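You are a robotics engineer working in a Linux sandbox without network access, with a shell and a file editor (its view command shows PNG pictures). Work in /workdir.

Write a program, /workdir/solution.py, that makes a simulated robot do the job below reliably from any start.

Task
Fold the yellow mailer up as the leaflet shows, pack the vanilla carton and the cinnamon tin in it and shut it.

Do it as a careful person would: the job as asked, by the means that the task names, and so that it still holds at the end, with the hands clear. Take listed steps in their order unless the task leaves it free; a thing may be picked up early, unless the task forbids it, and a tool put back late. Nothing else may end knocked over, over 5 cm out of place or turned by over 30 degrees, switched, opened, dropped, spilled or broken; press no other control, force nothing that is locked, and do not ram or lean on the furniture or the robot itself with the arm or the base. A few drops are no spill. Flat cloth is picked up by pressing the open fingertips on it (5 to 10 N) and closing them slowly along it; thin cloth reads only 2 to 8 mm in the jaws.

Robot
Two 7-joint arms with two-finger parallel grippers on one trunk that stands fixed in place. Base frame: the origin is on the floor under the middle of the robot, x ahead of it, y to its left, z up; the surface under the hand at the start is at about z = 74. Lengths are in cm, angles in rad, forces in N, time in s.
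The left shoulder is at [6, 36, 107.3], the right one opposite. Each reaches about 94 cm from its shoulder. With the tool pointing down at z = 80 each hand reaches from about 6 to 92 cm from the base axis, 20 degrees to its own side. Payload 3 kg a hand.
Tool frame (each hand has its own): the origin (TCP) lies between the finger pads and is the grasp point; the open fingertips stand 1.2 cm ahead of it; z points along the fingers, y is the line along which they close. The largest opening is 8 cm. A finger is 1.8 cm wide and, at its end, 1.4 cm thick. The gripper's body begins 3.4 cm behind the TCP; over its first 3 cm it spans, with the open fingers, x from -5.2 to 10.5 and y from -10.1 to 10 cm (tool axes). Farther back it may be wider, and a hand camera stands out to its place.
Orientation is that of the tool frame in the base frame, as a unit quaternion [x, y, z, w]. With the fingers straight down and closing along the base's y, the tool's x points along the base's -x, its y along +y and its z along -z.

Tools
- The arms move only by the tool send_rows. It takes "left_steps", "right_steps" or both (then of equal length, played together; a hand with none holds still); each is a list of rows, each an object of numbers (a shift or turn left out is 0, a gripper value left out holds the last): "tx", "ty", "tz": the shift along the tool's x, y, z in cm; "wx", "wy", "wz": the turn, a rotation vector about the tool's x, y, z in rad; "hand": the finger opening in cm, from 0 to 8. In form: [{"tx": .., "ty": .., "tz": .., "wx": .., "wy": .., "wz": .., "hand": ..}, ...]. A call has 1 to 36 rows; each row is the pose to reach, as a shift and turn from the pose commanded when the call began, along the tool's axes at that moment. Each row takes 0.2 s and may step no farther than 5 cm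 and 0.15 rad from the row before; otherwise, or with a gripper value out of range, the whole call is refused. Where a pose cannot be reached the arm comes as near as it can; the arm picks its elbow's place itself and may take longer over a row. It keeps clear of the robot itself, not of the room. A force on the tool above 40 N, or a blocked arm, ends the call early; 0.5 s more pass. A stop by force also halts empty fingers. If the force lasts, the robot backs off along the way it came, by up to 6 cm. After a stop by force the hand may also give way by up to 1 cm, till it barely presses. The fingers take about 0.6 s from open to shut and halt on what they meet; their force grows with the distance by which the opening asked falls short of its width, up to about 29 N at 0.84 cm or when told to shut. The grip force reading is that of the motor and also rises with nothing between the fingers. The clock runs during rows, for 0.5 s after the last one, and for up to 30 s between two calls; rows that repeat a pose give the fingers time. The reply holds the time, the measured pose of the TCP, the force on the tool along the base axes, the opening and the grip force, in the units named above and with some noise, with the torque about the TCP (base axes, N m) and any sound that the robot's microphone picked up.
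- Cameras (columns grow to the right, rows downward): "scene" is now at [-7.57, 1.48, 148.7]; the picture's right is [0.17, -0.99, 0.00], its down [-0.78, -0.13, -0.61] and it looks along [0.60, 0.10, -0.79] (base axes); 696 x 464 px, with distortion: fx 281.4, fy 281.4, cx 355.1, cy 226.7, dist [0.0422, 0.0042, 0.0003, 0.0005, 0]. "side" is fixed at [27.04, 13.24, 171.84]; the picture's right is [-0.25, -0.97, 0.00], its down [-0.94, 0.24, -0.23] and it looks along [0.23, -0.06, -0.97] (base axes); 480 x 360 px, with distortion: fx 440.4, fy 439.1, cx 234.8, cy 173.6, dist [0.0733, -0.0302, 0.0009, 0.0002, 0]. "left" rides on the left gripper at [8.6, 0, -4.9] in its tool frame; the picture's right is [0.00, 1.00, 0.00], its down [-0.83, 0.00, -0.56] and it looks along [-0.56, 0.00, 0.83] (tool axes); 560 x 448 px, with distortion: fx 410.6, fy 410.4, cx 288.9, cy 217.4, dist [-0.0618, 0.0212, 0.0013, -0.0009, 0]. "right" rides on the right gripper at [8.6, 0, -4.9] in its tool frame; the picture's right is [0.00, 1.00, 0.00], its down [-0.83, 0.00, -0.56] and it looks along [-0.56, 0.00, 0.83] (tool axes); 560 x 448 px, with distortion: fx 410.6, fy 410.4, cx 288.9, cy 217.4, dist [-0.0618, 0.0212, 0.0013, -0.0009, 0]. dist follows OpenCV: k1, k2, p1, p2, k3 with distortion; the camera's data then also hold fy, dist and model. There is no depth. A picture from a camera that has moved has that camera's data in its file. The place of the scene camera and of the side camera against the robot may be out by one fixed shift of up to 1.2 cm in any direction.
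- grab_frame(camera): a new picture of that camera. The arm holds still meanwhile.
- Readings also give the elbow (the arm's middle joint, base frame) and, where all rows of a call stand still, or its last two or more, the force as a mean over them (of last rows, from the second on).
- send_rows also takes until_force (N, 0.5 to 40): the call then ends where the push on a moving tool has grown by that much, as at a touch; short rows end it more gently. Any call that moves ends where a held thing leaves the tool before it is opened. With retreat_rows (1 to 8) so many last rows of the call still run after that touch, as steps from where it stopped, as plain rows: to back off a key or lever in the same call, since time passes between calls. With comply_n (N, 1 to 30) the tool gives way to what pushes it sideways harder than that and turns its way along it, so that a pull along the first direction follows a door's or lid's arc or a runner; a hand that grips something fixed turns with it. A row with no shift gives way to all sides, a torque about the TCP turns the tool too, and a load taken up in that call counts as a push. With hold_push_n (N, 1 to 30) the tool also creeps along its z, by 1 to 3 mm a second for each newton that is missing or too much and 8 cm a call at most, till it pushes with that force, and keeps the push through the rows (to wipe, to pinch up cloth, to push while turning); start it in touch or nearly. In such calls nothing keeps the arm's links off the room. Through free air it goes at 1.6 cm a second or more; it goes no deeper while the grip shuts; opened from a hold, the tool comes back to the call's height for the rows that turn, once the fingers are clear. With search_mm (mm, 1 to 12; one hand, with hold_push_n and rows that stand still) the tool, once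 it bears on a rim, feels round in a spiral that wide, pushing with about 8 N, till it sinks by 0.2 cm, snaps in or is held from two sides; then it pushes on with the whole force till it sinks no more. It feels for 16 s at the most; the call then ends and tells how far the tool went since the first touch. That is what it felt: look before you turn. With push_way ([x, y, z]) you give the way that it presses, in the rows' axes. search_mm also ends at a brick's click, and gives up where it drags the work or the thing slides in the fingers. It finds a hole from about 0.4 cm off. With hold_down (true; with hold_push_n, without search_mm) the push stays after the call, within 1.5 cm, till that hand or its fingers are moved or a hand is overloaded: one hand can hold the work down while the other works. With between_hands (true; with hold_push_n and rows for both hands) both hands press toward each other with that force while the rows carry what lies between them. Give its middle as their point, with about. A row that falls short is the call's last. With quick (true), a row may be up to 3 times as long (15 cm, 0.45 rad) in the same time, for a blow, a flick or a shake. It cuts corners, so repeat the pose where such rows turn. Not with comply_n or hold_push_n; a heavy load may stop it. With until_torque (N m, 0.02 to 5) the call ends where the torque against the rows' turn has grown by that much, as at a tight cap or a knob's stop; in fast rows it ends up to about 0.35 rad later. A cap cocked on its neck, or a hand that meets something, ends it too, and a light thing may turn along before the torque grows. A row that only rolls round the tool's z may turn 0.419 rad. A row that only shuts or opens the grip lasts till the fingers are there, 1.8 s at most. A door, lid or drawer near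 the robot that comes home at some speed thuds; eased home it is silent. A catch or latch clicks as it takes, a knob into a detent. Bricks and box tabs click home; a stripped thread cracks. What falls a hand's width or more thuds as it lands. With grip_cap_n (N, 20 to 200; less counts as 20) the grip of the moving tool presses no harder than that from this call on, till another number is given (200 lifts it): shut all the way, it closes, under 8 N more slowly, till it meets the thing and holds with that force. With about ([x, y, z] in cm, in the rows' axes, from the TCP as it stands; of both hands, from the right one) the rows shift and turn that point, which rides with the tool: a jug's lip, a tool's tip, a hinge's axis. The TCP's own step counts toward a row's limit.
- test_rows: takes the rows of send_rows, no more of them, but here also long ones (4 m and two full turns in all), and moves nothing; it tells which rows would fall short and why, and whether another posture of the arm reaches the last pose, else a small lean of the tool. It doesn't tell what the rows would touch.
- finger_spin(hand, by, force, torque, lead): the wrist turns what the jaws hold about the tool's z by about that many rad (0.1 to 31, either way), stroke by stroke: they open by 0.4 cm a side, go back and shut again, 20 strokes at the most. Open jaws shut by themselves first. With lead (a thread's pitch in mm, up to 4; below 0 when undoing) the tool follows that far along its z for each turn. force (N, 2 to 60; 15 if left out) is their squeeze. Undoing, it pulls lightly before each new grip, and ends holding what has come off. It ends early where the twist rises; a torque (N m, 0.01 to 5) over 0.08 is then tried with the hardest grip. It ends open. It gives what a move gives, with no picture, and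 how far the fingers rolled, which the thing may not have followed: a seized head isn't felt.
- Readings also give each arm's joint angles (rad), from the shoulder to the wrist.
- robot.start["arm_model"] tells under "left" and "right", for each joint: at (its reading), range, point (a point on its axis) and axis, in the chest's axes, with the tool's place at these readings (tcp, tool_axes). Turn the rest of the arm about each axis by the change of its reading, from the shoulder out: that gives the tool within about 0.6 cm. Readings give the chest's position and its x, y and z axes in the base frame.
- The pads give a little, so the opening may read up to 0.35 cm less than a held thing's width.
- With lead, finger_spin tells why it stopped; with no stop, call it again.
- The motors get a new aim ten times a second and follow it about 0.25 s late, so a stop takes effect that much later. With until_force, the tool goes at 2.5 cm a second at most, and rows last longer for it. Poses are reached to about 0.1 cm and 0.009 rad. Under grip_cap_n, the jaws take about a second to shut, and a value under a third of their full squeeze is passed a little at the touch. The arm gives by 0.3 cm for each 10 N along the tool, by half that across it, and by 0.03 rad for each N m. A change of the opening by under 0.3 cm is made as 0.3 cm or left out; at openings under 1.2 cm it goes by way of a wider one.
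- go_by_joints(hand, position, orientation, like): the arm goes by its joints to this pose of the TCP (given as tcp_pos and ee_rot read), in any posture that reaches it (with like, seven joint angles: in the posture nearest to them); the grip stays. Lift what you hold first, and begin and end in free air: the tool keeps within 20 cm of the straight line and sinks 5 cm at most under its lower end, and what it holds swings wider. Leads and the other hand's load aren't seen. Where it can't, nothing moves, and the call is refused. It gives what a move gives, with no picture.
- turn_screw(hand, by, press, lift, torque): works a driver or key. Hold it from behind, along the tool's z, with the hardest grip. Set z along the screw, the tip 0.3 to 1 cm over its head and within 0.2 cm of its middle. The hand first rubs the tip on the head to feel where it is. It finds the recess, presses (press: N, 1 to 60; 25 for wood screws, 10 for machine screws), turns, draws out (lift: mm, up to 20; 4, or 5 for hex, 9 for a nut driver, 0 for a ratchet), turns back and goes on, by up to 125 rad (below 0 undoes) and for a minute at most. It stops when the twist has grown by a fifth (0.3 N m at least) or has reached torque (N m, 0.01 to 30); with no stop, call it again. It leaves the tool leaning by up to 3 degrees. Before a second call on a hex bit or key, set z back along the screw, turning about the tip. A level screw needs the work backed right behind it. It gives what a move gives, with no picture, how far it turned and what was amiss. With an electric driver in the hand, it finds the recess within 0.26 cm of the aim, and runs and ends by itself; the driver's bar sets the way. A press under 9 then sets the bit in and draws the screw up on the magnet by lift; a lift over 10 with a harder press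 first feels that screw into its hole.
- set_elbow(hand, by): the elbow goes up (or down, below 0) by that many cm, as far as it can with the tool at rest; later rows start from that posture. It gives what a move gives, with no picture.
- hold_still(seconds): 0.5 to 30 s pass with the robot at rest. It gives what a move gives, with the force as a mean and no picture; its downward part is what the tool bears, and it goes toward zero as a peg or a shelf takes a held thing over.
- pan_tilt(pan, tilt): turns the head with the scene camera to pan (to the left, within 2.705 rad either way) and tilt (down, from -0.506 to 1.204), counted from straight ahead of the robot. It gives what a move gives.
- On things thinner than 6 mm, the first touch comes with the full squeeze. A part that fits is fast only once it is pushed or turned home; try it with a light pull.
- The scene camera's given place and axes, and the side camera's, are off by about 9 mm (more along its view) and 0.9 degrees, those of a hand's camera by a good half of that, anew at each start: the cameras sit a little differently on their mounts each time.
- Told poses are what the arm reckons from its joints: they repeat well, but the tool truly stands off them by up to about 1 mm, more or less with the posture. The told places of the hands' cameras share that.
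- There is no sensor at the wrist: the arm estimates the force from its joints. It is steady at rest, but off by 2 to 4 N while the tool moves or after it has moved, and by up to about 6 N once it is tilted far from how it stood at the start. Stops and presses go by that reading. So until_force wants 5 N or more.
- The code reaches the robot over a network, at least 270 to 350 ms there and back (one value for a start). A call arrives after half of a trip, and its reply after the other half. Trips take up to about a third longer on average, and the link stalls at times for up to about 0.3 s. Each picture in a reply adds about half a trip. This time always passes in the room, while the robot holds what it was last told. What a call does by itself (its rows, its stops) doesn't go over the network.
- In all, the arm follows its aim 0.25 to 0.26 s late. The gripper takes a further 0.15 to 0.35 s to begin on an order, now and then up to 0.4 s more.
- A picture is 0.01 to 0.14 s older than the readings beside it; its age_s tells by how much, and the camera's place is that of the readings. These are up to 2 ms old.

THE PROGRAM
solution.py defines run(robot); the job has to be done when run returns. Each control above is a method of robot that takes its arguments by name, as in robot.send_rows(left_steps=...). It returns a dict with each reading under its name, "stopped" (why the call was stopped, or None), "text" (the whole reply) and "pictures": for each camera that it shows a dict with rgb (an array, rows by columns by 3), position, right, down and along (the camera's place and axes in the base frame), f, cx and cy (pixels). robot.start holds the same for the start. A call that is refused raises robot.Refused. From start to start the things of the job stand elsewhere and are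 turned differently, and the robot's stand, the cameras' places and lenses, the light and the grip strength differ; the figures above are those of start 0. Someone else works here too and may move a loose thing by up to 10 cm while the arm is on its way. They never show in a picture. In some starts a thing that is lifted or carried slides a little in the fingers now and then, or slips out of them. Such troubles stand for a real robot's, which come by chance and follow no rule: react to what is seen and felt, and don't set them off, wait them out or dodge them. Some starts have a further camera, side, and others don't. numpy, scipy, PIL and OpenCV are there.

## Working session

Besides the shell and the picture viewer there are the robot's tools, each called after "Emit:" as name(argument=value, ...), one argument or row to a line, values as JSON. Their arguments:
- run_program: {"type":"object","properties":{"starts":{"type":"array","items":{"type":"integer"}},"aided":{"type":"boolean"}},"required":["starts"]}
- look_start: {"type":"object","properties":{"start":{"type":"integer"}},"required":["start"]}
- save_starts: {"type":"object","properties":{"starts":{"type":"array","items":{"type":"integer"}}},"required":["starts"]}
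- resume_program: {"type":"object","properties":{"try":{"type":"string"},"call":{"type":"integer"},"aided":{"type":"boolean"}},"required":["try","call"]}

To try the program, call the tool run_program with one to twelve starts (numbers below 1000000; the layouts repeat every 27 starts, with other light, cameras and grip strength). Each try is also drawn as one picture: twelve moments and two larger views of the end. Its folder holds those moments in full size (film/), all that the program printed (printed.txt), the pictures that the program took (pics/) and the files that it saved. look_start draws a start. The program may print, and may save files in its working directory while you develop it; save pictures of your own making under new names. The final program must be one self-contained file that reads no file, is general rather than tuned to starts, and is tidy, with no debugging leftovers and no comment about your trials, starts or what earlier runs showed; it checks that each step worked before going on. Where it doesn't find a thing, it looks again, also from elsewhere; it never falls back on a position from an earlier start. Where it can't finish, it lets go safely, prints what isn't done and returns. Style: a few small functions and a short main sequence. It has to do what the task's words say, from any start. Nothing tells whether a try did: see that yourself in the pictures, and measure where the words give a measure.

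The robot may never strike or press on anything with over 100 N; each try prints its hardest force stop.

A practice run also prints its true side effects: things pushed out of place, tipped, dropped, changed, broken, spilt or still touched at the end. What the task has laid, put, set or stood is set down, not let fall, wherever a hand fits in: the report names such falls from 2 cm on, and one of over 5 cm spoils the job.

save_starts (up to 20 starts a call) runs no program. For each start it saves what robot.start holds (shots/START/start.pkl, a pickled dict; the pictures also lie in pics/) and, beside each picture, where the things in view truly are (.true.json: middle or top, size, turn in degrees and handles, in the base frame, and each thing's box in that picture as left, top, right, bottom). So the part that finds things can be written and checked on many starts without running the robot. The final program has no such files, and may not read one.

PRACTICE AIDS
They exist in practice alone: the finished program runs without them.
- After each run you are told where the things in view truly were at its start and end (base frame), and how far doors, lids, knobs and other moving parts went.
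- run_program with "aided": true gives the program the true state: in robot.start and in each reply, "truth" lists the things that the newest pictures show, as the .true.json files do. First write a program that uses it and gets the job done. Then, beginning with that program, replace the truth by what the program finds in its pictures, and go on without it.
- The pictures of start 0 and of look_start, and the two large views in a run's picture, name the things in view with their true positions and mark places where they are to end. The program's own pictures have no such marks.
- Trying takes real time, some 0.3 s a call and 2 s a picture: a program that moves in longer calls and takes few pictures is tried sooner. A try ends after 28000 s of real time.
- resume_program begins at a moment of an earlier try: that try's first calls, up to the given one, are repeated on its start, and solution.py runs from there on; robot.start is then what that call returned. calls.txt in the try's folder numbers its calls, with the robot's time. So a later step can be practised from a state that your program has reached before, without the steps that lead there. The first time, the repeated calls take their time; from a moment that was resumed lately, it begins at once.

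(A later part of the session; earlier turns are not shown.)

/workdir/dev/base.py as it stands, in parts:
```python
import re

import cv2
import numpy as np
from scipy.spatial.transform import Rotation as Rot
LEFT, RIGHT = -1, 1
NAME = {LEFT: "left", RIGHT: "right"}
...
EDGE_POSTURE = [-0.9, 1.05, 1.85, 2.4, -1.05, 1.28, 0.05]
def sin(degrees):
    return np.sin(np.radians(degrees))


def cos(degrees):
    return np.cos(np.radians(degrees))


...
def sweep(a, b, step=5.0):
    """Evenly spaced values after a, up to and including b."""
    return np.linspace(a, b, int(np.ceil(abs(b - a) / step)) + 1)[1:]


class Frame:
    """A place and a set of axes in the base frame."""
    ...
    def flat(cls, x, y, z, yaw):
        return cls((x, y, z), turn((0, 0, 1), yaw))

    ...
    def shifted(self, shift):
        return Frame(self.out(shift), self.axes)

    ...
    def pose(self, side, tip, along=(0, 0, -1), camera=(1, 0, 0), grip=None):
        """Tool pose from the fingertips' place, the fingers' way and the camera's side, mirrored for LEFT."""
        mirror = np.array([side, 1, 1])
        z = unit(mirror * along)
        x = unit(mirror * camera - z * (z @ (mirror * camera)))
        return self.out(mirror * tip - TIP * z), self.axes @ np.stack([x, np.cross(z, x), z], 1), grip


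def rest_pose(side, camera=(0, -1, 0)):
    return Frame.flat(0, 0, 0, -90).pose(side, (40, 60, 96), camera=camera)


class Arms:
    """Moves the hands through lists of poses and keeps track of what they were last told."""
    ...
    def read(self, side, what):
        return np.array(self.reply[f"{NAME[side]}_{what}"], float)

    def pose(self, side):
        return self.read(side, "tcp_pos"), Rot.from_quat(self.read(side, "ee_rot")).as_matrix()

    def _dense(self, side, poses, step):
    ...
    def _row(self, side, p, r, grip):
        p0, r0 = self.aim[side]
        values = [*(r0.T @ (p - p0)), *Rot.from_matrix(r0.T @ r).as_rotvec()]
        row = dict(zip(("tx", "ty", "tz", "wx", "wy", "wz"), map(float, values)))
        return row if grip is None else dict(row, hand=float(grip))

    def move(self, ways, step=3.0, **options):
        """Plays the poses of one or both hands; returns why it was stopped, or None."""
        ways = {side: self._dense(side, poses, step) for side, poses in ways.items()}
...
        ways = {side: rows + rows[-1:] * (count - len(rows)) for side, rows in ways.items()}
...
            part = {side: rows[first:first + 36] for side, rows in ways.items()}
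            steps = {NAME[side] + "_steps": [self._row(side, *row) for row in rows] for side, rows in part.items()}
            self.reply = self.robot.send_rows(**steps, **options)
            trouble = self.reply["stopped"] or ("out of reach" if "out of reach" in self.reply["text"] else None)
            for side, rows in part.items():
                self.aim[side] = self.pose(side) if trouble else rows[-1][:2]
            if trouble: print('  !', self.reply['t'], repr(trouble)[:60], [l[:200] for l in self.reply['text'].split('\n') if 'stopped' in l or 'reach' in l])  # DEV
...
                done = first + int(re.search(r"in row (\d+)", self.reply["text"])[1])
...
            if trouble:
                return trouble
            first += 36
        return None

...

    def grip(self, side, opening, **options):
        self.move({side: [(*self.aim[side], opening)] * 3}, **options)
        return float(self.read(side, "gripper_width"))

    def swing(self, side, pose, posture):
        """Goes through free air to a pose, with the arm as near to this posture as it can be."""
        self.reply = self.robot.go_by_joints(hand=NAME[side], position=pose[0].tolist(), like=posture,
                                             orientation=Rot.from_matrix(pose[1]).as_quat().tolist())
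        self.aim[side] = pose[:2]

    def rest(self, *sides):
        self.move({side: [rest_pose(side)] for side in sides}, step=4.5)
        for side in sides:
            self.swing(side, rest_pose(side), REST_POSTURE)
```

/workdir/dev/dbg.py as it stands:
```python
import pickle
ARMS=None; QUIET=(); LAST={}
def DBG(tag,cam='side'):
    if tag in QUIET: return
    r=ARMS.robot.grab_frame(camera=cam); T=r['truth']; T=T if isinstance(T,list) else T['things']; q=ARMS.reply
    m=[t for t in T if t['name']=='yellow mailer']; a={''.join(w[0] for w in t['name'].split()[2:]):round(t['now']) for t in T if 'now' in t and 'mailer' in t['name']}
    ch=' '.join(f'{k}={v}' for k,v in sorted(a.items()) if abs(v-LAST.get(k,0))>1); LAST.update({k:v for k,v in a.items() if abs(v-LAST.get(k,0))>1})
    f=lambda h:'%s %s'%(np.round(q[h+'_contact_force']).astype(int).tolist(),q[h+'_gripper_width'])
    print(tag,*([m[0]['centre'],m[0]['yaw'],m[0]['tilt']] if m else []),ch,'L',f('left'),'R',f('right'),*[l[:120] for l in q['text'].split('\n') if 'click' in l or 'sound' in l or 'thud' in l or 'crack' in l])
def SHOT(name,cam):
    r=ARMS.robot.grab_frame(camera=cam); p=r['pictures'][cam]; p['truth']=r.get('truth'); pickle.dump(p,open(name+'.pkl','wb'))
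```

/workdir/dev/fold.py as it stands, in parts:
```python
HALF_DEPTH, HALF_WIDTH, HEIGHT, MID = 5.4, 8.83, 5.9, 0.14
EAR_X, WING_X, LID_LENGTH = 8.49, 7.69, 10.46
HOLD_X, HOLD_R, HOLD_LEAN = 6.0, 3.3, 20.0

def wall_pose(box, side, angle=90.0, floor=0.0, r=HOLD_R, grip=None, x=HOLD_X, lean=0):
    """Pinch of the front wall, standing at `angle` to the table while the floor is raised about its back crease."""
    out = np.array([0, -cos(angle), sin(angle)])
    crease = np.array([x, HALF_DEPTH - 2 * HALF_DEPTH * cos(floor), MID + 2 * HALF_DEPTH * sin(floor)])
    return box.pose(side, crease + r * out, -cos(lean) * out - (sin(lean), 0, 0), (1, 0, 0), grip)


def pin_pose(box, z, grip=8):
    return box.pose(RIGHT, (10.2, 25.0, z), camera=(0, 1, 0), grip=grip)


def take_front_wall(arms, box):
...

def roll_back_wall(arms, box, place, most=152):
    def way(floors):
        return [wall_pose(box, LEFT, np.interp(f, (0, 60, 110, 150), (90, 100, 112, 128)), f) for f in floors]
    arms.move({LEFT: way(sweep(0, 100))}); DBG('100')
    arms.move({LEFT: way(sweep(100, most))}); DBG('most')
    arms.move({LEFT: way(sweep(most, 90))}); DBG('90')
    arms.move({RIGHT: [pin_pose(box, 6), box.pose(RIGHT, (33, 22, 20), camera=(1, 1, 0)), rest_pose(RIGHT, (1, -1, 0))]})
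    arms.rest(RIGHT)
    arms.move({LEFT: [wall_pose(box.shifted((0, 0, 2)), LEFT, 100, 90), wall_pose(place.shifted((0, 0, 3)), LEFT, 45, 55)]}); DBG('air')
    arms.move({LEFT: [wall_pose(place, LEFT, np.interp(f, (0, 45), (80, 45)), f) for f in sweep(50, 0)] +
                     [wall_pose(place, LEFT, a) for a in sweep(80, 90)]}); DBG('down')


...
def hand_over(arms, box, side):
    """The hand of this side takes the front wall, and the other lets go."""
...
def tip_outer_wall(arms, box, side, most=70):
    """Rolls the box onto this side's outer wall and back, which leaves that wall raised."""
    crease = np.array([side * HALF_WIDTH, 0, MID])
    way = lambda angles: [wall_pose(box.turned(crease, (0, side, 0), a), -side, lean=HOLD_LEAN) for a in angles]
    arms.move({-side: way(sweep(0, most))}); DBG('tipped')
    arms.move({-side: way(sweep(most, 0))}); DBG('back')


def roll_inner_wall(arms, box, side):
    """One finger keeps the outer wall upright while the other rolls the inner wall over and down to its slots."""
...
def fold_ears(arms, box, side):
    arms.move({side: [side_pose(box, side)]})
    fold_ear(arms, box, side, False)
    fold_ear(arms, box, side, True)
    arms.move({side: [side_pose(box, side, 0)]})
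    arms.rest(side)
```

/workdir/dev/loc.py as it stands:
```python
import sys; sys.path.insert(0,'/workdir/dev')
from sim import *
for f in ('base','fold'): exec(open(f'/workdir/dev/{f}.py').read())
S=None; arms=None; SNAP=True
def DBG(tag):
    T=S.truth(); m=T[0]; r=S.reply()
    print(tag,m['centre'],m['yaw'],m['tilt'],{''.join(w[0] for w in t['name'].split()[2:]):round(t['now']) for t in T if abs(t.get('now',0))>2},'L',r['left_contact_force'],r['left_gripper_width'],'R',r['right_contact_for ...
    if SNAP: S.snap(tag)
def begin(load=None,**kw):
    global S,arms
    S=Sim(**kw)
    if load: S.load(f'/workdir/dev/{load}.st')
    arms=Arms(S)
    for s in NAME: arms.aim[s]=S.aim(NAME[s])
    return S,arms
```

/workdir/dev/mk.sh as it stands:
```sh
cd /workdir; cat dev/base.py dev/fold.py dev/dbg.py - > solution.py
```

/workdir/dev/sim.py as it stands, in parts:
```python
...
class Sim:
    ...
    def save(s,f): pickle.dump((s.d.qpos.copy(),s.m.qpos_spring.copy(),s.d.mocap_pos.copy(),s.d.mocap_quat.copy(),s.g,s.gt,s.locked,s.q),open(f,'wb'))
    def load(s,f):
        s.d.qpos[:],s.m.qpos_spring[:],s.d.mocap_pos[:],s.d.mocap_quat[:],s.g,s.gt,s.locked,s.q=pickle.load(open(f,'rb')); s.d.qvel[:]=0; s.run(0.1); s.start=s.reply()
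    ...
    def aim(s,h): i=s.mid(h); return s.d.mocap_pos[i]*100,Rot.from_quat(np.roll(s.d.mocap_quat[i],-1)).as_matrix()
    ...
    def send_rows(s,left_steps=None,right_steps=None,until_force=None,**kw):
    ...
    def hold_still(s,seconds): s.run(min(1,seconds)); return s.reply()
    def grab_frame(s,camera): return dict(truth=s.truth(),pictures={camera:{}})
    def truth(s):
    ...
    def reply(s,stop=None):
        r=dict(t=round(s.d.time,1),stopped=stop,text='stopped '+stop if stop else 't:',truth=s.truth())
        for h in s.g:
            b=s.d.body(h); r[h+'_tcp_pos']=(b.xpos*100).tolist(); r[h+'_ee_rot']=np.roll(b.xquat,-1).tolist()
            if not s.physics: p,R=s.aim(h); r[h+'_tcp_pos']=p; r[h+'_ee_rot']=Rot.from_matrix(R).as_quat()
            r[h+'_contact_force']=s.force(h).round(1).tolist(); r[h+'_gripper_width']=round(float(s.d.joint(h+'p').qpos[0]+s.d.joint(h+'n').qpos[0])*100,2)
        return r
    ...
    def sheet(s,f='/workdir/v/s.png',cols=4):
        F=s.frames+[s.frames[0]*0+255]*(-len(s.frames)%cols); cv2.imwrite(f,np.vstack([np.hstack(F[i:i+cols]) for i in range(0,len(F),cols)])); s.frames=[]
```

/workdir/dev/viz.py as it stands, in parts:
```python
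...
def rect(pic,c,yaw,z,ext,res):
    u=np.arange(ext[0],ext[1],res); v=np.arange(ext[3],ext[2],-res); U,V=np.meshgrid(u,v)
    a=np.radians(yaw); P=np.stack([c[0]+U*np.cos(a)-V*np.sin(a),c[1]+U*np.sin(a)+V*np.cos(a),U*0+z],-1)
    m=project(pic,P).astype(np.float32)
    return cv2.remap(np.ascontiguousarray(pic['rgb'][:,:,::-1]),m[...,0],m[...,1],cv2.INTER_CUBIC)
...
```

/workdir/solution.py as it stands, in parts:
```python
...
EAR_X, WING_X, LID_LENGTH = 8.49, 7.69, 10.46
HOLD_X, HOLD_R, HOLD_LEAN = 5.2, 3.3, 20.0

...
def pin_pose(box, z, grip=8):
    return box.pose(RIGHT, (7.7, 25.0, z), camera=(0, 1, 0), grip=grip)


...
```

View /workdir/runs/020_start22/film.png

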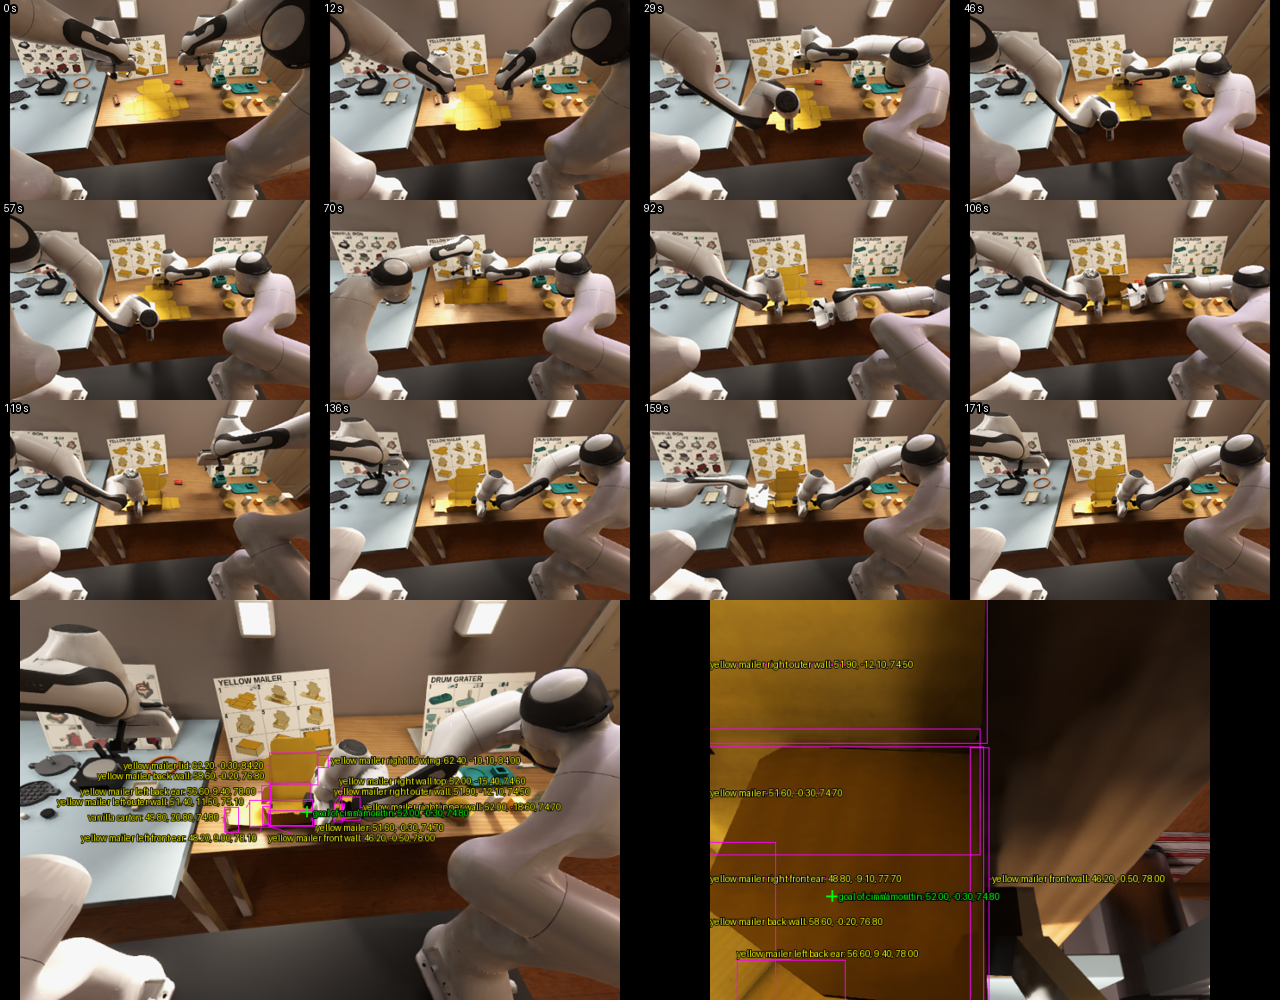

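```bash
cd /workdir; python - <<'E'
b=open('dev/base.py').read()
i=b.index('    def move(self'); j=b.index('    def grip(self')
b=b[:i]+'''    def move(self, ways, step=3.0, **options):
        """Plays the poses of one or both hands; returns why it was stopped, or None."""
        ways = {side: self._dense(side, poses, step) for side, poses in ways.items()}
        count, first = max(map(len, ways.values())), 0
        ways = {side: rows + rows[-1:] * (count - len(rows)) for side, rows in ways.items()}
        while first < count:
            part = {side: rows[first:first + 36] for side, rows in ways.items()}
            steps = {NAME[side] + "_steps": [self._row(side, *row) for row in rows] for side, rows in part.items()}
            self.reply = self.robot.send_rows(**steps, **options)
            trouble = self.reply["stopped"] or ("out of reach" if "out of reach" in self.reply["text"] else None)
            for side, rows in part.items():
                self.aim[side] = self.pose(side) if trouble else rows[-1][:2]
            if trouble: print('  !', self.reply['t'], repr(trouble)[:60], [l[:200] for l in self.reply['text'].split('\\n') if 'stopped' in l or 'reach' in l])  # DEV
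            if trouble and "left the tool" in self.reply["text"]:
                done = first + int(re.search(r"in row (\\d+)", self.reply["text"])[1])
                return self.move({side: rows[max(first, done - 2):] for side, rows in ways.items()}, 4.9, **options)
            if trouble:
                return trouble
            first += 36
        return None

    def shift(self, side, by, step=3.0, **options):
        p, r = self.aim[side]
        return self.move({side: [(p + by, r, None)]}, step, **options)

'''+b[j:]
b=b.replace('import cv2\n','import re\n\nimport cv2\n')
open('dev/base.py','w').write(b)
f=open('dev/fold.py').read()
f=f.replace("HOLD_X, HOLD_R, HOLD_LEAN = 5.2,","HOLD_X, HOLD_R, HOLD_LEAN = 6.0,").replace("(7.7, 25.0, z)","(10.2, 25.0, z)")
open('dev/fold.py','w').write(f)
E
cat > dev/t2.py <<'E'
exec(open('/workdir/dev/loc.py').read())
begin(); box=Frame.flat(44.9,-6.1,74,-90); S.views=((60,15),); pl=Frame.flat(52,-2,74,-90)
arms.rest(RIGHT)
take_front_wall(arms,box); roll_back_wall(arms,box,pl); S.save('/workdir/dev/a.st')
S.sheet()
E
time python dev/t2.py; grep -v '^[0-9]* .*grab' runs/020_start22/calls.txt | sed -n 6,30p | tr '\n' ';'
```

```text
pinned [44.94, -5.72, 74.15] -90.9 0 {} L [0.0, 0.0, 0.0] 7.0 R [0.2, -0.7, 10.2] 7.99
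      hits {'r:padn>tf': 6} {'right': (0.31, 2), 'left': (0.47, 4)}
near [45.89, -5.76, 75.89] -91.3 18 {'fw': -11, 'bw': 18} L [-13.4, 3.8, 3.8] 1.84 R [6.4, -2.3, 9.1] 7.97
      hits {'r:padn>tf': 9, 'l:padn>fw': 26, 'l:padp>fw': 17} {'left': (0.57, 4)}
shut [46.48, -5.88, 74.15] -91.3 0 {'fw': 45} L [5.7, -2.1, 0.9] 0.55 R [0.4, 3.4, 10.4] 8.05
      hits {'l:padp>fw': 24, 'l:padn>fw': 27, 'r:padn>tf': 15} {'left': (0.59, 4)}
  ! 18.0 'force left 46 row 9' ['stopped force left 46 row 9']
up [46.4, -6.05, 74.16] -91.1 0 {'fw': 90} L [3.9, -2.7, 1.3] 0.58 R [-2.6, -1.2, 10.6] 7.99
      hits {'l:padp>fw': 29, 'l:padn>fw': 28, 'r:padn>tf': 7} {'left': (0.53, 2)}
open [46.45, -6.02, 74.34] -91.2 2 {'fw': 77, 'bw': 2} L [-1.8, -0.1, 0.7] 2.53 R [-0.8, -1.1, 10.5] 7.99
      hits {'l:padp>fw': 20, 'l:padn>fw': 19, 'r:padn>tf': 5} {'left': (0.57, 2)}
regrip [46.45, -5.96, 74.14] -91.2 0 {'fw': 44} L [6.3, 0.9, 6.0] 0.66 R [-0.6, 1.4, 10.8] 8.02
      hits {'l:padn>fw': 26, 'r:padn>tf': 7, 'l:padp>fw': 26} {'left': (0.6, 4)}
up [46.41, -6.08, 74.14] -91.1 0 {'fw': 70} L [-0.7, -16.0, 27.1] 0.77 R [-2.2, -1.3, 4.4] 7.98
      hits {'l:padp>fw': 31, 'l:padn>fw': 29, 'r:padn>tf': 7} {'left': (0.62, 4)}
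100 [50.73, -5.65, 79.53] -91.7 79 {'fw': 56, 'bw': 79} L [-2.7, -13.2, 6.8] 0.85 R [-5.5, 9.2, 11.6] 8.14
      hits {'l:padp>fw': 34, 'l:padn>fw': 33, 'r:padn>tf': 10} {'left': (0.6, 2)}
most [54.4, -5.67, 78.86] -91.5 121 {'fw': 76, 'bw': 120} L [6.5, -22.2, 13.7] 1.62 R [-4.2, 9.1, 10.1] 8.13
      hits {'l:padp>fw': 27, 'l:padn>fw': 45, 'r:padn>tf': 10} {'left': (0.28, 2)}
90 [49.62, -5.64, 79.22] -91.7 67 {'fw': 65, 'bw': 66} L [-1.4, -0.4, 4.8] 0.53 R [-0.4, -1.0, 10.9] 7.99
      hits {'l:padp>fw': 28, 'l:padn>fw': 45, 'r:padn>tf': 6} {'left': (0.32, 2)}
air [57.86, -1.54, 83.25] -89.8 12 {'fw': 35, 'bw': 62} L [0.0, 0.0, -0.5] 0.27 R [0.0, 0.0, 0.0] 8.0
      hits {'r:padn>tf': 5, 'l:padp>fw': 28, 'l:padn>fw': 29} {'right': (0.33, 2), 'left': (0.59, 4)}
  ! 45.8 'force left 46 row 10' ['stopped force left 46 row 10']
down [52.71, -1.58, 74.14] -89.7 0 {'fw': 71, 'bw': 64} L [1.2, -0.2, 1.8] 0.32 R [0.0, 0.0, 0.0] 8.0
      hits {'l:padp>fw': 16, 'l:padn>fw': 16} {'left': (0.58, 4)}
6 11.5 s send_rows;7 13.4 s send_rows;8 16.7 s send_rows;9 20.0 s go_by_joints;10 23.5 s go_by_joints;11 29.1 s send_rows;12 31.0 s send_rows;13 33.5 s send_rows;15 37.8 s send_rows;16 39.8 s send_rows;17 46.1 s send_rows;18 51.4 s send_rows;20 53.8 s send_rows;21 54.9 s send_rows;22 56.8 s send_rows;24 59.4 s send_rows;26 64.8 s send_rows;27 68.4 s send_rows;29 70.2 s send_rows;30 71.8 s send_rows;31 77.3 s send_rows;32 78.4 s go_by_joints;33 81.7 s send_rows;35 85.7 s send_rows;37 90.0 s send_rows;
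real	0m14.604s
user	0m14.459s
sys	0m0.156s
```

View /workdir/v/s.png

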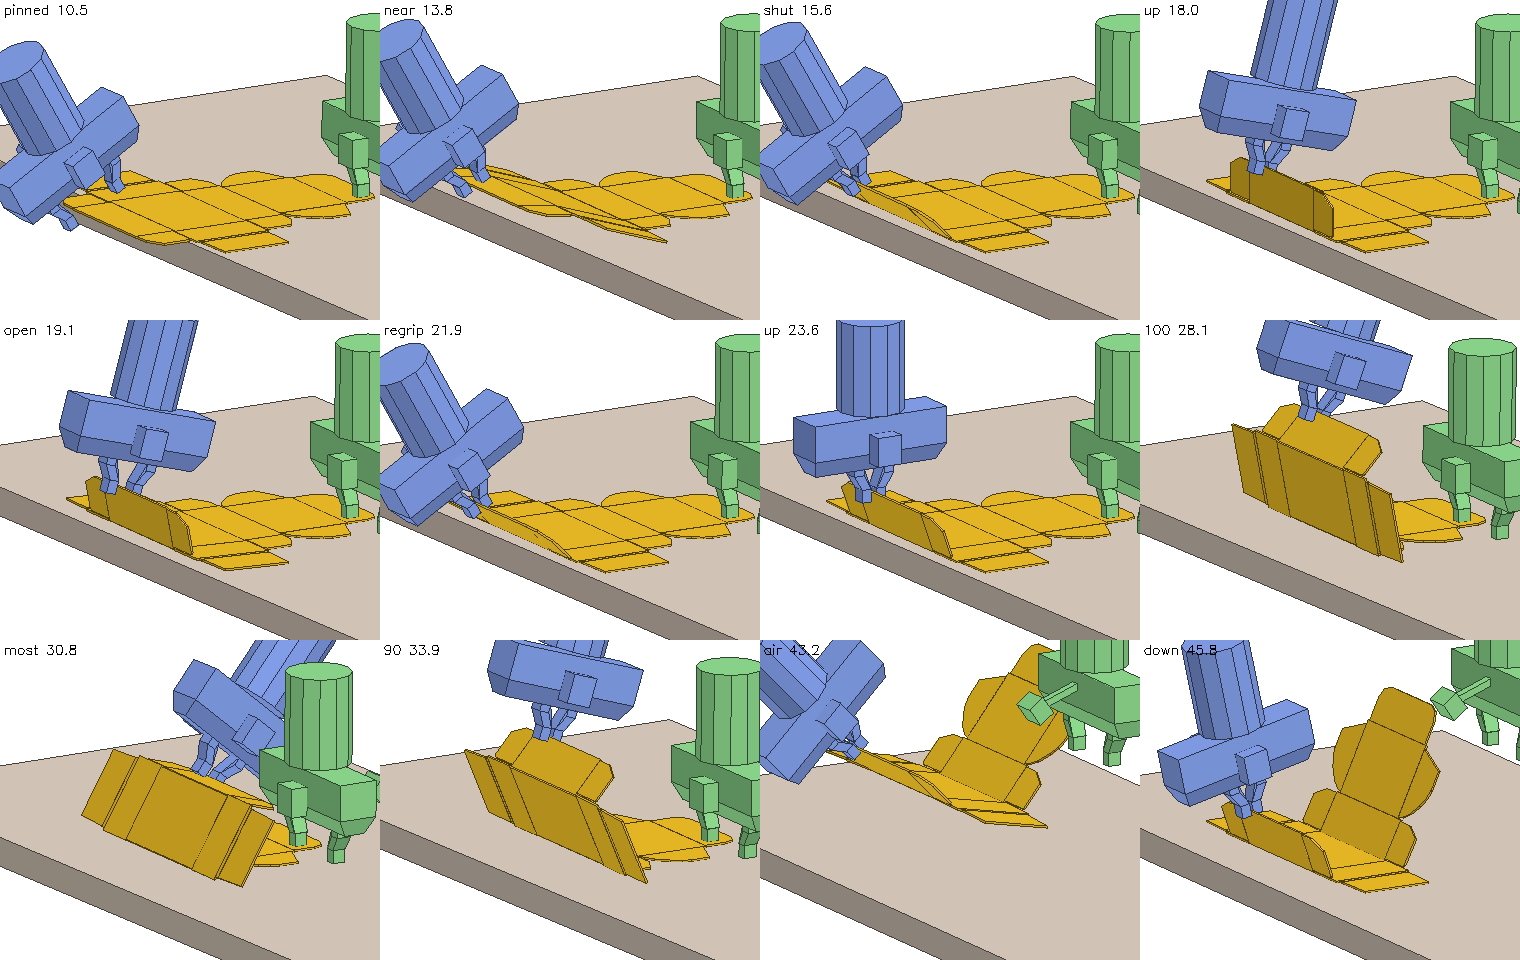

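```bash
cd /workdir; python - <<'E'
f=open('dev/fold.py').read()
i=f.index('def pin_pose'); j=f.index('def roll_back_wall')
f=f[:i]+'''def pin_pose(box, y, z):
    return box.pose(RIGHT, (10.2, y, z), camera=(0, 1, 0), grip=8)


def pin(arms, box, y):
    """The right hand's open fingertips hold the blank down."""
    arms.move({RIGHT: [pin_pose(box, y, 9), pin_pose(box, y, 0.7)]})
    arms.move({RIGHT: [pin_pose(box, y, -0.1)]}, step=0.12)


def take_front_wall(arms, box):
    """The lower finger lifts the front wall, which overhangs the table, until the jaws can shut on it."""
    pitch = 60
    along, across = np.array([0, cos(pitch), -sin(pitch)]), np.array([0, sin(pitch), cos(pitch)])

    def lifting(angle, depth, gap, opening):
        rim = np.array([HOLD_X, -HALF_DEPTH - HEIGHT * cos(angle), MID + HEIGHT * sin(angle)])
        return box.pose(LEFT, rim + depth * along + (opening / 2 - gap) * across, along, (1, 0, 0), opening)
    arms.swing(LEFT, wall_pose(box.shifted((0, 0, 20)), LEFT), EDGE_POSTURE)
    arms.move({RIGHT: [rest_pose(RIGHT, (1, 0, 0)), pin_pose(box, -2, 16)], LEFT: [lifting(0, -10, 0.7, 8)]})
    pin(arms, box, -2); DBG('pinned')
    arms.move({LEFT: [lifting(0, 0, 0.7, 8), lifting(0, 2.8, 0.5, 8)]}, step=1.5); DBG('under')
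    arms.move({LEFT: [lifting(a, 2.3, np.interp(a, (0, 40), (-0.1, 0.1)), np.interp(a, (0, pitch), (8, 2))) for a in sweep(0, pitch, 4)]}); DBG('near')
    arms.move({LEFT: [lifting(pitch, HEIGHT - HOLD_R, 0.1, 2), wall_pose(box, LEFT, pitch, grip=0)]})
    arms.grip(LEFT, 0); DBG('shut')
    arms.move({RIGHT: [pin_pose(box, -2, 9)]})
    pin(arms, box, 25)
    arms.move({LEFT: [wall_pose(box, LEFT, a) for a in sweep(pitch, 90)]}); DBG('up')


'''+f[j:]
f=f.replace("[pin_pose(box, 6),","[pin_pose(box, 25, 6),")
open('dev/fold.py','w').write(f)
E
python dev/t2.py
```

```text
pinned [44.94, -5.72, 74.14] -90.9 0 {} L [0.0, 0.0, 0.0] 8.0 R [0.0, 0.2, 12.5] 8.0
      hits {'r:padn>f': 2, 'r:padp>row': 1, 'r:padp>rwt': 1, 'r:padp>riw': 1} {'right': (0.49, 4), 'left': (0.44, 4)}
under [44.94, -5.72, 74.14] -90.9 0 {} L [0.0, 0.0, 0.0] 8.0 R [0.0, 0.6, 12.5] 8.0
      hits {'r:padn>f': 2, 'r:padp>row': 1, 'r:padp>rwt': 1, 'r:padp>riw': 1} {'left': (0.45, 4)}
near [44.95, -5.71, 74.14] -90.9 0 {'fw': 59} L [-1.6, 0.4, -1.0] 2.03 R [0.3, 1.6, 12.6] 7.99
      hits {'r:padn>f': 3, 'r:padp>row': 1, 'r:padp>rwt': 1, 'r:padp>riw': 1, 'l:sln>fw': 1, 'l:padn>fw': 2} {'left': (0.59, 4)}
shut [44.97, -5.73, 74.14] -91.0 0 {'fw': 59} L [3.0, -1.8, 4.1] 0.27 R [0.4, 0.4, 12.4] 8.0
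      hits {'l:padn>fw': 17, 'r:padn>f': 2, 'r:padp>row': 1, 'r:padp>rwt': 1, 'r:padp>riw': 2, 'l:padp>fw': 19} {'left': (0.6, 4)}
up [44.92, -5.7, 74.14] -90.7 0 {'fw': 89} L [2.4, -5.1, 4.5] 0.27 R [-2.0, -0.1, 10.9] 8.0
      hits {'r:padn>f': 2, 'r:padp>row': 1, 'r:padp>rwt': 0, 'r:padp>riw': 1, 'l:padp>fw': 16, 'l:padn>fw': 15, 'r:padn>tf': 7} {'right': (0.33, 2), 'left': (0.62, 4)}
100 [51.14, -5.66, 79.51] -90.7 99 {'fw': 11, 'bw': 99} L [-1.9, -9.3, 5.5] 0.27 R [-4.1, 5.0, 10.3] 8.07
      hits {'l:padp>fw': 15, 'l:padn>fw': 16, 'r:padn>tf': 7} {'left': (0.57, 2)}
most [55.33, -5.77, 77.87] -89.7 158 {'fw': -30, 'bw': 142, 'l': 16, 'rbe': -4} L [15.9, -18.3, 22.2] 0.27 R [-6.6, 9.9, 12.0] 8.15
      hits {'l:padp>fw': 26, 'l:padn>fw': 16, 'r:padn>tf': 10} {'left': (0.27, 2)}
90 [50.2, -5.51, 79.56] -90.6 90 {'fw': 17, 'bw': 90} L [-0.0, -6.2, 1.0] 0.27 R [-4.8, 4.3, 8.9] 8.06
      hits {'l:padp>fw': 11, 'l:padn>fw': 11, 'r:padn>tf': 10} {'left': (0.31, 2)}
air [54.56, -1.38, 81.73] -90.2 52 {'fw': -6, 'bw': 74} L [0.0, 0.0, -0.5] 0.27 R [0.0, 0.0, 0.0] 8.0
      hits {'r:padn>tf': 5, 'l:padp>fw': 8, 'l:padn>fw': 8} {'right': (0.36, 2), 'left': (0.58, 4)}
down [52.01, -1.37, 74.16] -90.1 0 {'fw': 90, 'bw': 78, 'l': 3} L [-0.2, -0.6, 1.3] 0.27 R [0.0, 0.0, 0.0] 8.0
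      hits {'l:padp>fw': 10, 'l:padn>fw': 10} {'left': (0.57, 4)}
```

View /workdir/v/s.png

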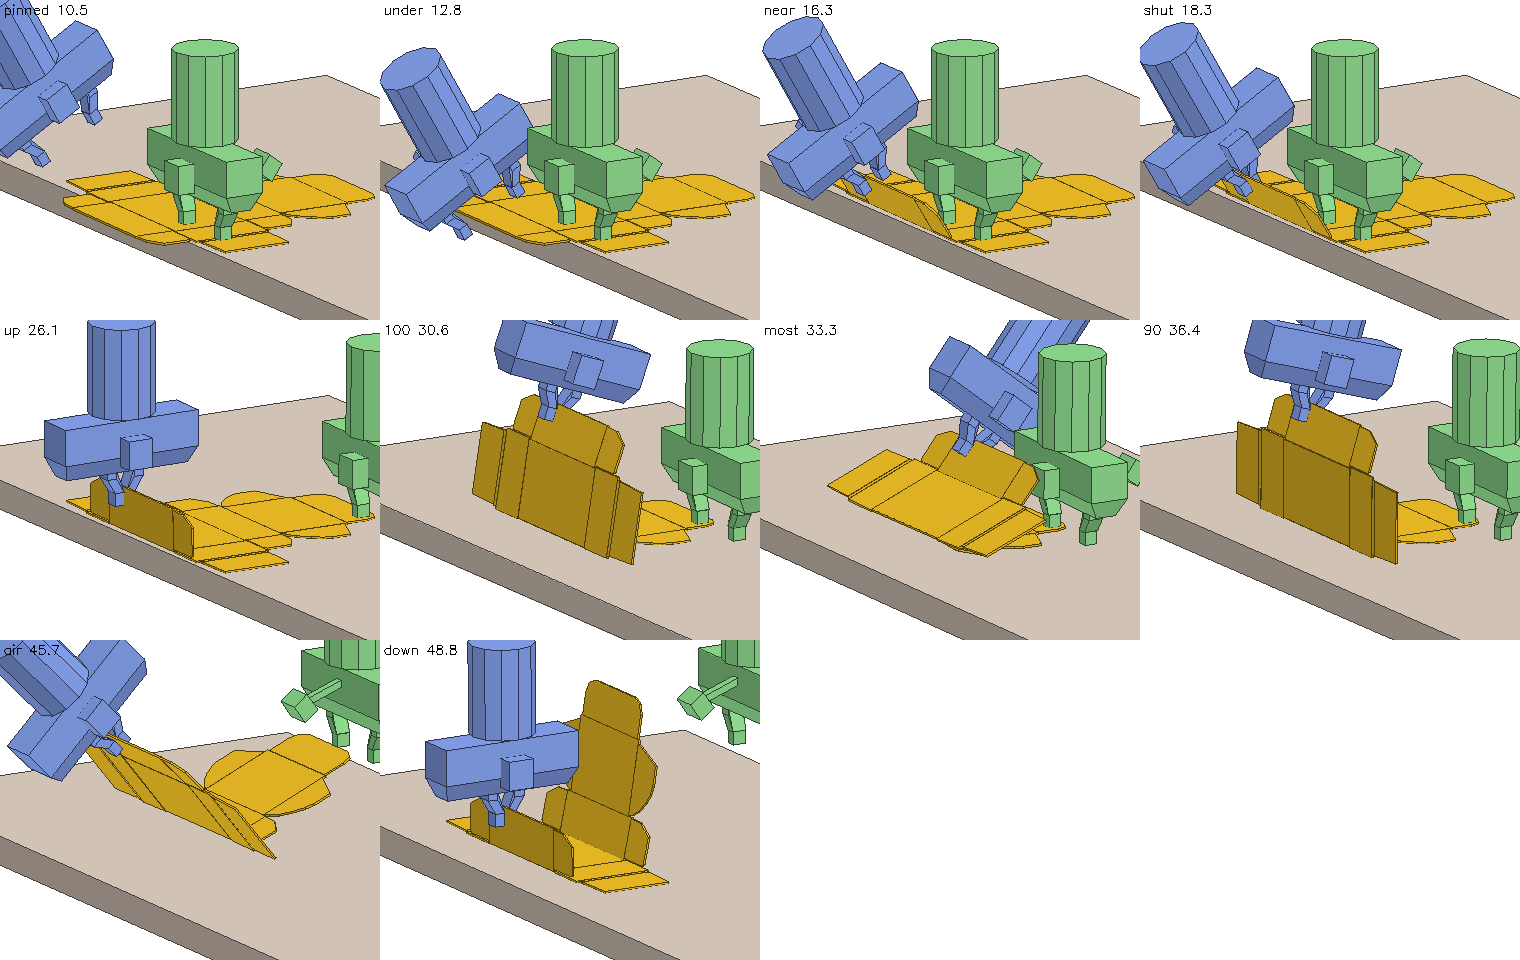

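```bash
cd /workdir
cat >> dev/dbg.py <<'E'
def TRUTH(name,cam='scene'):
    T=ARMS.robot.grab_frame(camera=cam)['truth']; T=T if isinstance(T,list) else T['things']
    return [t for t in T if t['name']==name][0]
def PARK(side,name,to):
    t=TRUTH(name,'side'); print(t['centre'],t['yaw']); yaw=(t['yaw']+90)%180-90
    g=lambda x,y,z,yaw,grip=None:Frame.flat(x,y,74,yaw).pose(RIGHT,(0,0,z),camera=(1,0,0),grip=grip)
    x,y=t['centre'][:2]; ARMS.move({side:[g(x,y,12,yaw,7),g(x,y,0.4,yaw)]}); print(ARMS.grip(side,0,grip_cap_n=20))
    ARMS.move({side:[g(x,y,6,yaw),g(*to,6,0),g(*to,0.4,0)]}); ARMS.grip(side,7,grip_cap_n=200); ARMS.move({side:[g(*to,15,0)]})
E
sh dev/mk.sh <<'E'
def run(robot):
    global ARMS,QUIET
    ARMS=arms=Arms(robot); QUIET=('under','100','90','ear0','ear1')
    box=Frame.flat(44.9,-6.1,74,-90); pl=Frame.flat(52,-2,74,-90)
    arms.rest(RIGHT); PARK(LEFT,'vanilla carton',(74,24))
    take_front_wall(arms,box); roll_back_wall(arms,box,pl); fold_ears(arms,pl,RIGHT); hand_over(arms,pl,RIGHT); fold_ears(arms,pl,LEFT); DBG('ears')
    tip_outer_wall(arms,pl,LEFT); roll_inner_wall(arms,pl,LEFT)
E
```

```text
(no output)
```

Emit:
resume_program(
  try="014_start22",
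  call=7,
  aided=true,
)

```text
start 22: the program ran to its end; ended at 221 s after 98 calls; force stops 1, the hardest at 40 N; side effects: gift mailer front is still touched; picture: runs/021_start22/film.png
truly, at the start (base frame, cm): yellow mailer middle [51.7, -6.1, 74.1], turned -86.0 degrees; vanilla carton middle [58.1, 21.1, 74.8], turned 19.0 degrees; yellow mailer inside top [52.1, -6.1, 74.3], turned -86.0 degrees; cinnamon tin middle [72.9, -24.5, 74.8], turned -99.0 degrees; yellow mailer left inner wall middle [50.4, 12.2, 74.1], turned to 0.0 degrees (shut 90.0, open 0.0); yellow mailer left wall top middle [50.7, 9.0, 74.1], turned to 0.0 degrees (shut 90.0, open 0.0); yellow mailer right inner wall middle [52.9, -24.4, 74.1], turned to 0.0 degrees (shut 90.0, open 0.0); yellow mailer left back ear middle [59.1, 5.3, 74.1], turned to 0.0 degrees (shut 90.0, open 0.0); yellow mailer right wall top middle [52.7, -21.1, 74.1], turned to 0.0 degrees (shut 90.0, open 0.0); yellow mailer left outer wall middle [50.9, 5.7, 74.1], turned to -0.0 degrees (shut 90.0, open 0.0); yellow mailer right back ear middle [60.6, -16.4, 74.1], turned to 0.0 degrees (shut 90.0, open 0.0); yellow mailer right outer wall middle [52.4, -17.9, 74.1], turned to -0.0 degrees (shut 90.0, open 0.0); yellow mailer left lid wing middle [67.6, 4.9, 74.1], turned to 0.0 degrees (shut 90.0, open 0.0); yellow mailer right lid wing middle [68.9, -14.8, 74.1], turned to 0.0 degrees (shut 90.0, open 0.0); yellow mailer left front ear middle [42.7, 4.2, 74.1], turned to -0.0 degrees (shut 90.0, open 0.0); yellow mailer right front ear middle [44.2, -17.5, 74.1], turned to -0.0 degrees (shut 90.0, open 0.0)
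truly, at the end (base frame, cm): yellow mailer middle [52.1, -1.7, 74.5], turned -90.0 degrees; vanilla carton middle [74.0, 24.0, 74.8], turned 0.0 degrees; yellow mailer inside top [52.5, -1.7, 74.6], turned -90.0 degrees; cinnamon tin middle [72.9, -24.5, 74.8], turned -99.0 degrees; yellow mailer right front ear middle [49.0, -10.4, 77.1], turned to 87.2 degrees (shut 90.0, open 0.0); yellow mailer front wall middle [46.6, -1.8, 77.4], turned to 88.5 degrees (shut 90.0, open 0.0); yellow mailer right outer wall middle [52.0, -13.5, 74.2], turned to 1.8 degrees (shut 90.0, open 0.0); yellow mailer right back ear middle [56.4, -10.5, 77.7], turned to 85.3 degrees (shut 90.0, open 0.0); yellow mailer right wall top middle [52.0, -16.8, 74.2], turned to 1.0 degrees (shut 90.0, open 0.0); yellow mailer right inner wall middle [52.0, -20.0, 74.3], turned to 0.8 degrees (shut 90.0, open 0.0); yellow mailer back wall middle [58.7, -1.8, 77.1], turned to 66.7 degrees (shut 90.0, open 0.0); yellow mailer left front ear middle [49.0, 6.8, 77.6], turned to 87.5 degrees (shut 90.0, open 0.0); yellow mailer right lid wing middle [62.0, -11.8, 84.4], turned to 1.4 degrees (shut 90.0, open 0.0); yellow mailer lid middle [62.0, -2.0, 84.6], turned to -0.2 degrees (shut 90.0, open 0.0); yellow mailer left inner wall middle [52.1, 8.3, 81.6], turned to 63.7 degrees (shut 90.0, open 0.0); yellow mailer left back ear middle [56.4, 6.9, 78.2], turned to 84.1 degrees (shut 90.0, open 0.0)
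truly, parts that move: yellow mailer left inner wall turns from 90 (shut) to 0 (open) degrees: 0 at the start, 0 to 110.8 on the way, 63.7 at the end; yellow mailer left wall top turns from 90 (shut) to 0 (open) degrees: 0 at the start, -0.1 to 64.8 on the way, 31.5 at the end; yellow mailer right inner wall turns from 90 (shut) to 0 (open) degrees: 0 at the start, 0 to 0.8 on the way, 0.8 at the end; yellow mailer left back ear turns from 90 (shut) to 0 (open) degrees: 0 at the start, -2.4 to 158.2 on the way, 84.1 at the end; yellow mailer right wall top turns from 90 (shut) to 0 (open) degrees: 0 at the start, 0 to 1 on the way, 1 at the end; yellow mailer left outer wall turns from 90 (shut) to 0 (open) degrees: -0 at the start, -3.2 to 90.5 on the way, 51.1 at the end; yellow mailer right back ear turns from 90 (shut) to 0 (open) degrees: 0 at the start, 0 to 160.9 on the way, 85.3 at the end; yellow mailer right outer wall turns from 90 (shut) to 0 (open) degrees: -0 at the start, -3.4 to 3 on the way, 1.8 at the end
(left hand): the force on the tool passed its limit at 40 N (the readings are from after the stop); the commanded pose is now the measured one']
pinned [44.9, -6.1, 74.1] -90.0 0  L [0, 1, 0] 8.01 R [-2, -3, 12] 7.98
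near [45.2, -6.0, 74.6] -91.0 3 fw=51 rbe=3 row=3 L [-2, 0, -4] 2.07 R [1, -1, 15] 7.98
shut [44.9, -5.9, 74.2] -90.0 0 fw=59 rbe=1 row=0 L [1, -2, 1] 0.28 R [1, -1, 14] 7.95
up [44.9, -6.0, 74.2] -90.0 1 fw=88 L [0, -2, 1] 0.28 R [-2, -2, 9] 7.98
most [55.3, -5.9, 77.9] -90.0 152 bw=140 fw=-22 l=12 lbe=-2 low=-3 row=-3 L [9, -4, 19] 0.28 R [0, 0, 10] 8.01
air [54.2, -1.9, 81.6] -90.0 54 bw=63 fw=-8 lbe=0 low=-1 row=-1 L [0, 0, 1] 0.25 R [1, 0, 1] 8.01
down [52.0, -1.9, 74.3] -90.0 1 bw=61 fw=89 l=0 low=1 L [0, 0, -1] 0.25 R [1, -1, 0] 8.01
ear2 [52.0, -1.9, 74.3] -90.0 1 rfe=164 L [-2, -1, 1] 0.25 R [1, 4, 0] 6.02
ear3 [52.0, -1.9, 74.3] -90.0 1 rfe=87 L [0, -1, 0] 0.25 R [-2, 5, 0] 5.99
ear2 [52.3, -1.8, 74.4] -89.0 1 rbe=161 row=-3 L [4, 0, 1] 0.25 R [-6, 3, -1] 0.0
ear3 [52.1, -1.8, 74.3] -90.0 1 bw=67 rbe=85 row=-1 L [1, -1, 0] 0.25 R [-1, 3, 2] 0.0
both [52.0, -1.8, 74.2] -90.0 1  L [1, -1, 1] 0.25 R [-1, 1, 0] 0.28
handed [52.1, -1.9, 74.3] -90.0 1  L [0, 0, -1] 2.97 R [0, 1, 2] 0.28
ear2 [52.0, -1.9, 74.2] -90.0 1 lfe=165 L [-3, -1, -1] 5.96 R [-1, 0, 2] 0.28
ear3 [52.0, -1.9, 74.2] -90.0 1 lfe=88 L [-3, -3, 0] 5.96 R [0, 0, 1] 0.28
ear2 [52.5, -2.1, 74.4] -92.0 1 bw=64 lbe=158 low=-2 L [-6, -2, -3] 0.0 R [2, -1, 2] 0.31
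ear3 [52.1, -1.9, 74.2] -90.0 1 lbe=84 low=0 L [-4, -3, 0] 0.0 R [0, 1, 2] 0.28
ears [52.0, -1.9, 74.2] -90.0 1 bw=67 L [-1, 0, 0] 6.02 R [-1, 0, 1] 0.28
tipped [52.1, 3.9, 82.4] -93.0 69 fw=87 low=69 L [0, -1, 0] 6.02 R [-1, -1, 4] 0.28
back [52.0, -1.8, 74.3] -90.0 1 fw=89 low=32 row=1 L [-1, 1, 0] 6.02 R [0, 0, 2] 0.28
raised [52.1, -1.8, 74.3] -90.0 1 lbe=88 liw=4 low=88 lwt=5 L [-2, 0, 0] 5.96 R [0, 0, 1] 0.28
45 [52.1, -1.8, 74.3] -90.0 1 lbe=93 lfe=90 liw=13 low=90 lwt=34 L [-2, 1, 0] 5.96 R [-1, -3, 1] 0.28
135 [52.1, -1.9, 74.2] -90.0 0 liw=89 lwt=45 L [0, 2, 4] 4.26 R [0, 0, -1] 0.28
170 [52.1, -1.8, 74.2] -90.0 0 lbe=89 liw=110 lwt=37 L [-3, -8, 24] 3.08 R [0, 2, -4] 0.28
shut [52.1, -1.8, 74.2] -90.0 0 lwt=35 L [-4, -9, 25] 3.05 R [1, 4, -4] 0.28
  ! 213.2 'stopped in row 3 (left hand): the held thing left the tool; ['stopped in row 3 (left hand): the held thing left the tool; the commanded pose is now the measured one']
out [52.1, -1.7, 74.5] -90.0 2 lbe=84 lfe=88 liw=64 L [1, 0, -1] 3.11 R [0, 0, 1] 0.28
```

```bash
cd /workdir
cat > dev/room.py <<'E'
import sys; sys.path.insert(0,'/workdir/dev'); from viz import *
out=[]
for s in (0,1,2,4,5,6,8,10,12,20,22,24):
    st=pickle.load(open(f'/workdir/shots/{s}/start.pkl','rb')); p=st['pictures']['scene']
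    ext=(-60,70,10,110); im=rect(p,(0,0),-90,74,ext,0.35)
    for v in range(20,110,10):
        y=int((ext[3]-v)/0.35); cv2.line(im,(0,y),(im.shape[1],y),(255,0,0),1) if v%20==0 else 0; cv2.putText(im,str(v),(0,y+4),0,0.35,(255,255,255),1)
    for u in range(-40,70,20):
        x=int((u-ext[0])/0.35); cv2.line(im,(x,0),(x,im.shape[0]),(255,0,0),1); cv2.putText(im,str(-u),(x,im.shape[0]-4),0,0.35,(255,255,255),1)
    cv2.putText(im,str(s),(20,20),0,0.7,(0,255,0),2); out.append(im)
cv2.imwrite('/workdir/v/a.png',np.vstack([np.hstack(out[i:i+4]) for i in (0,4,8)]))
E
python dev/room.py
```

```text
(no output)
```

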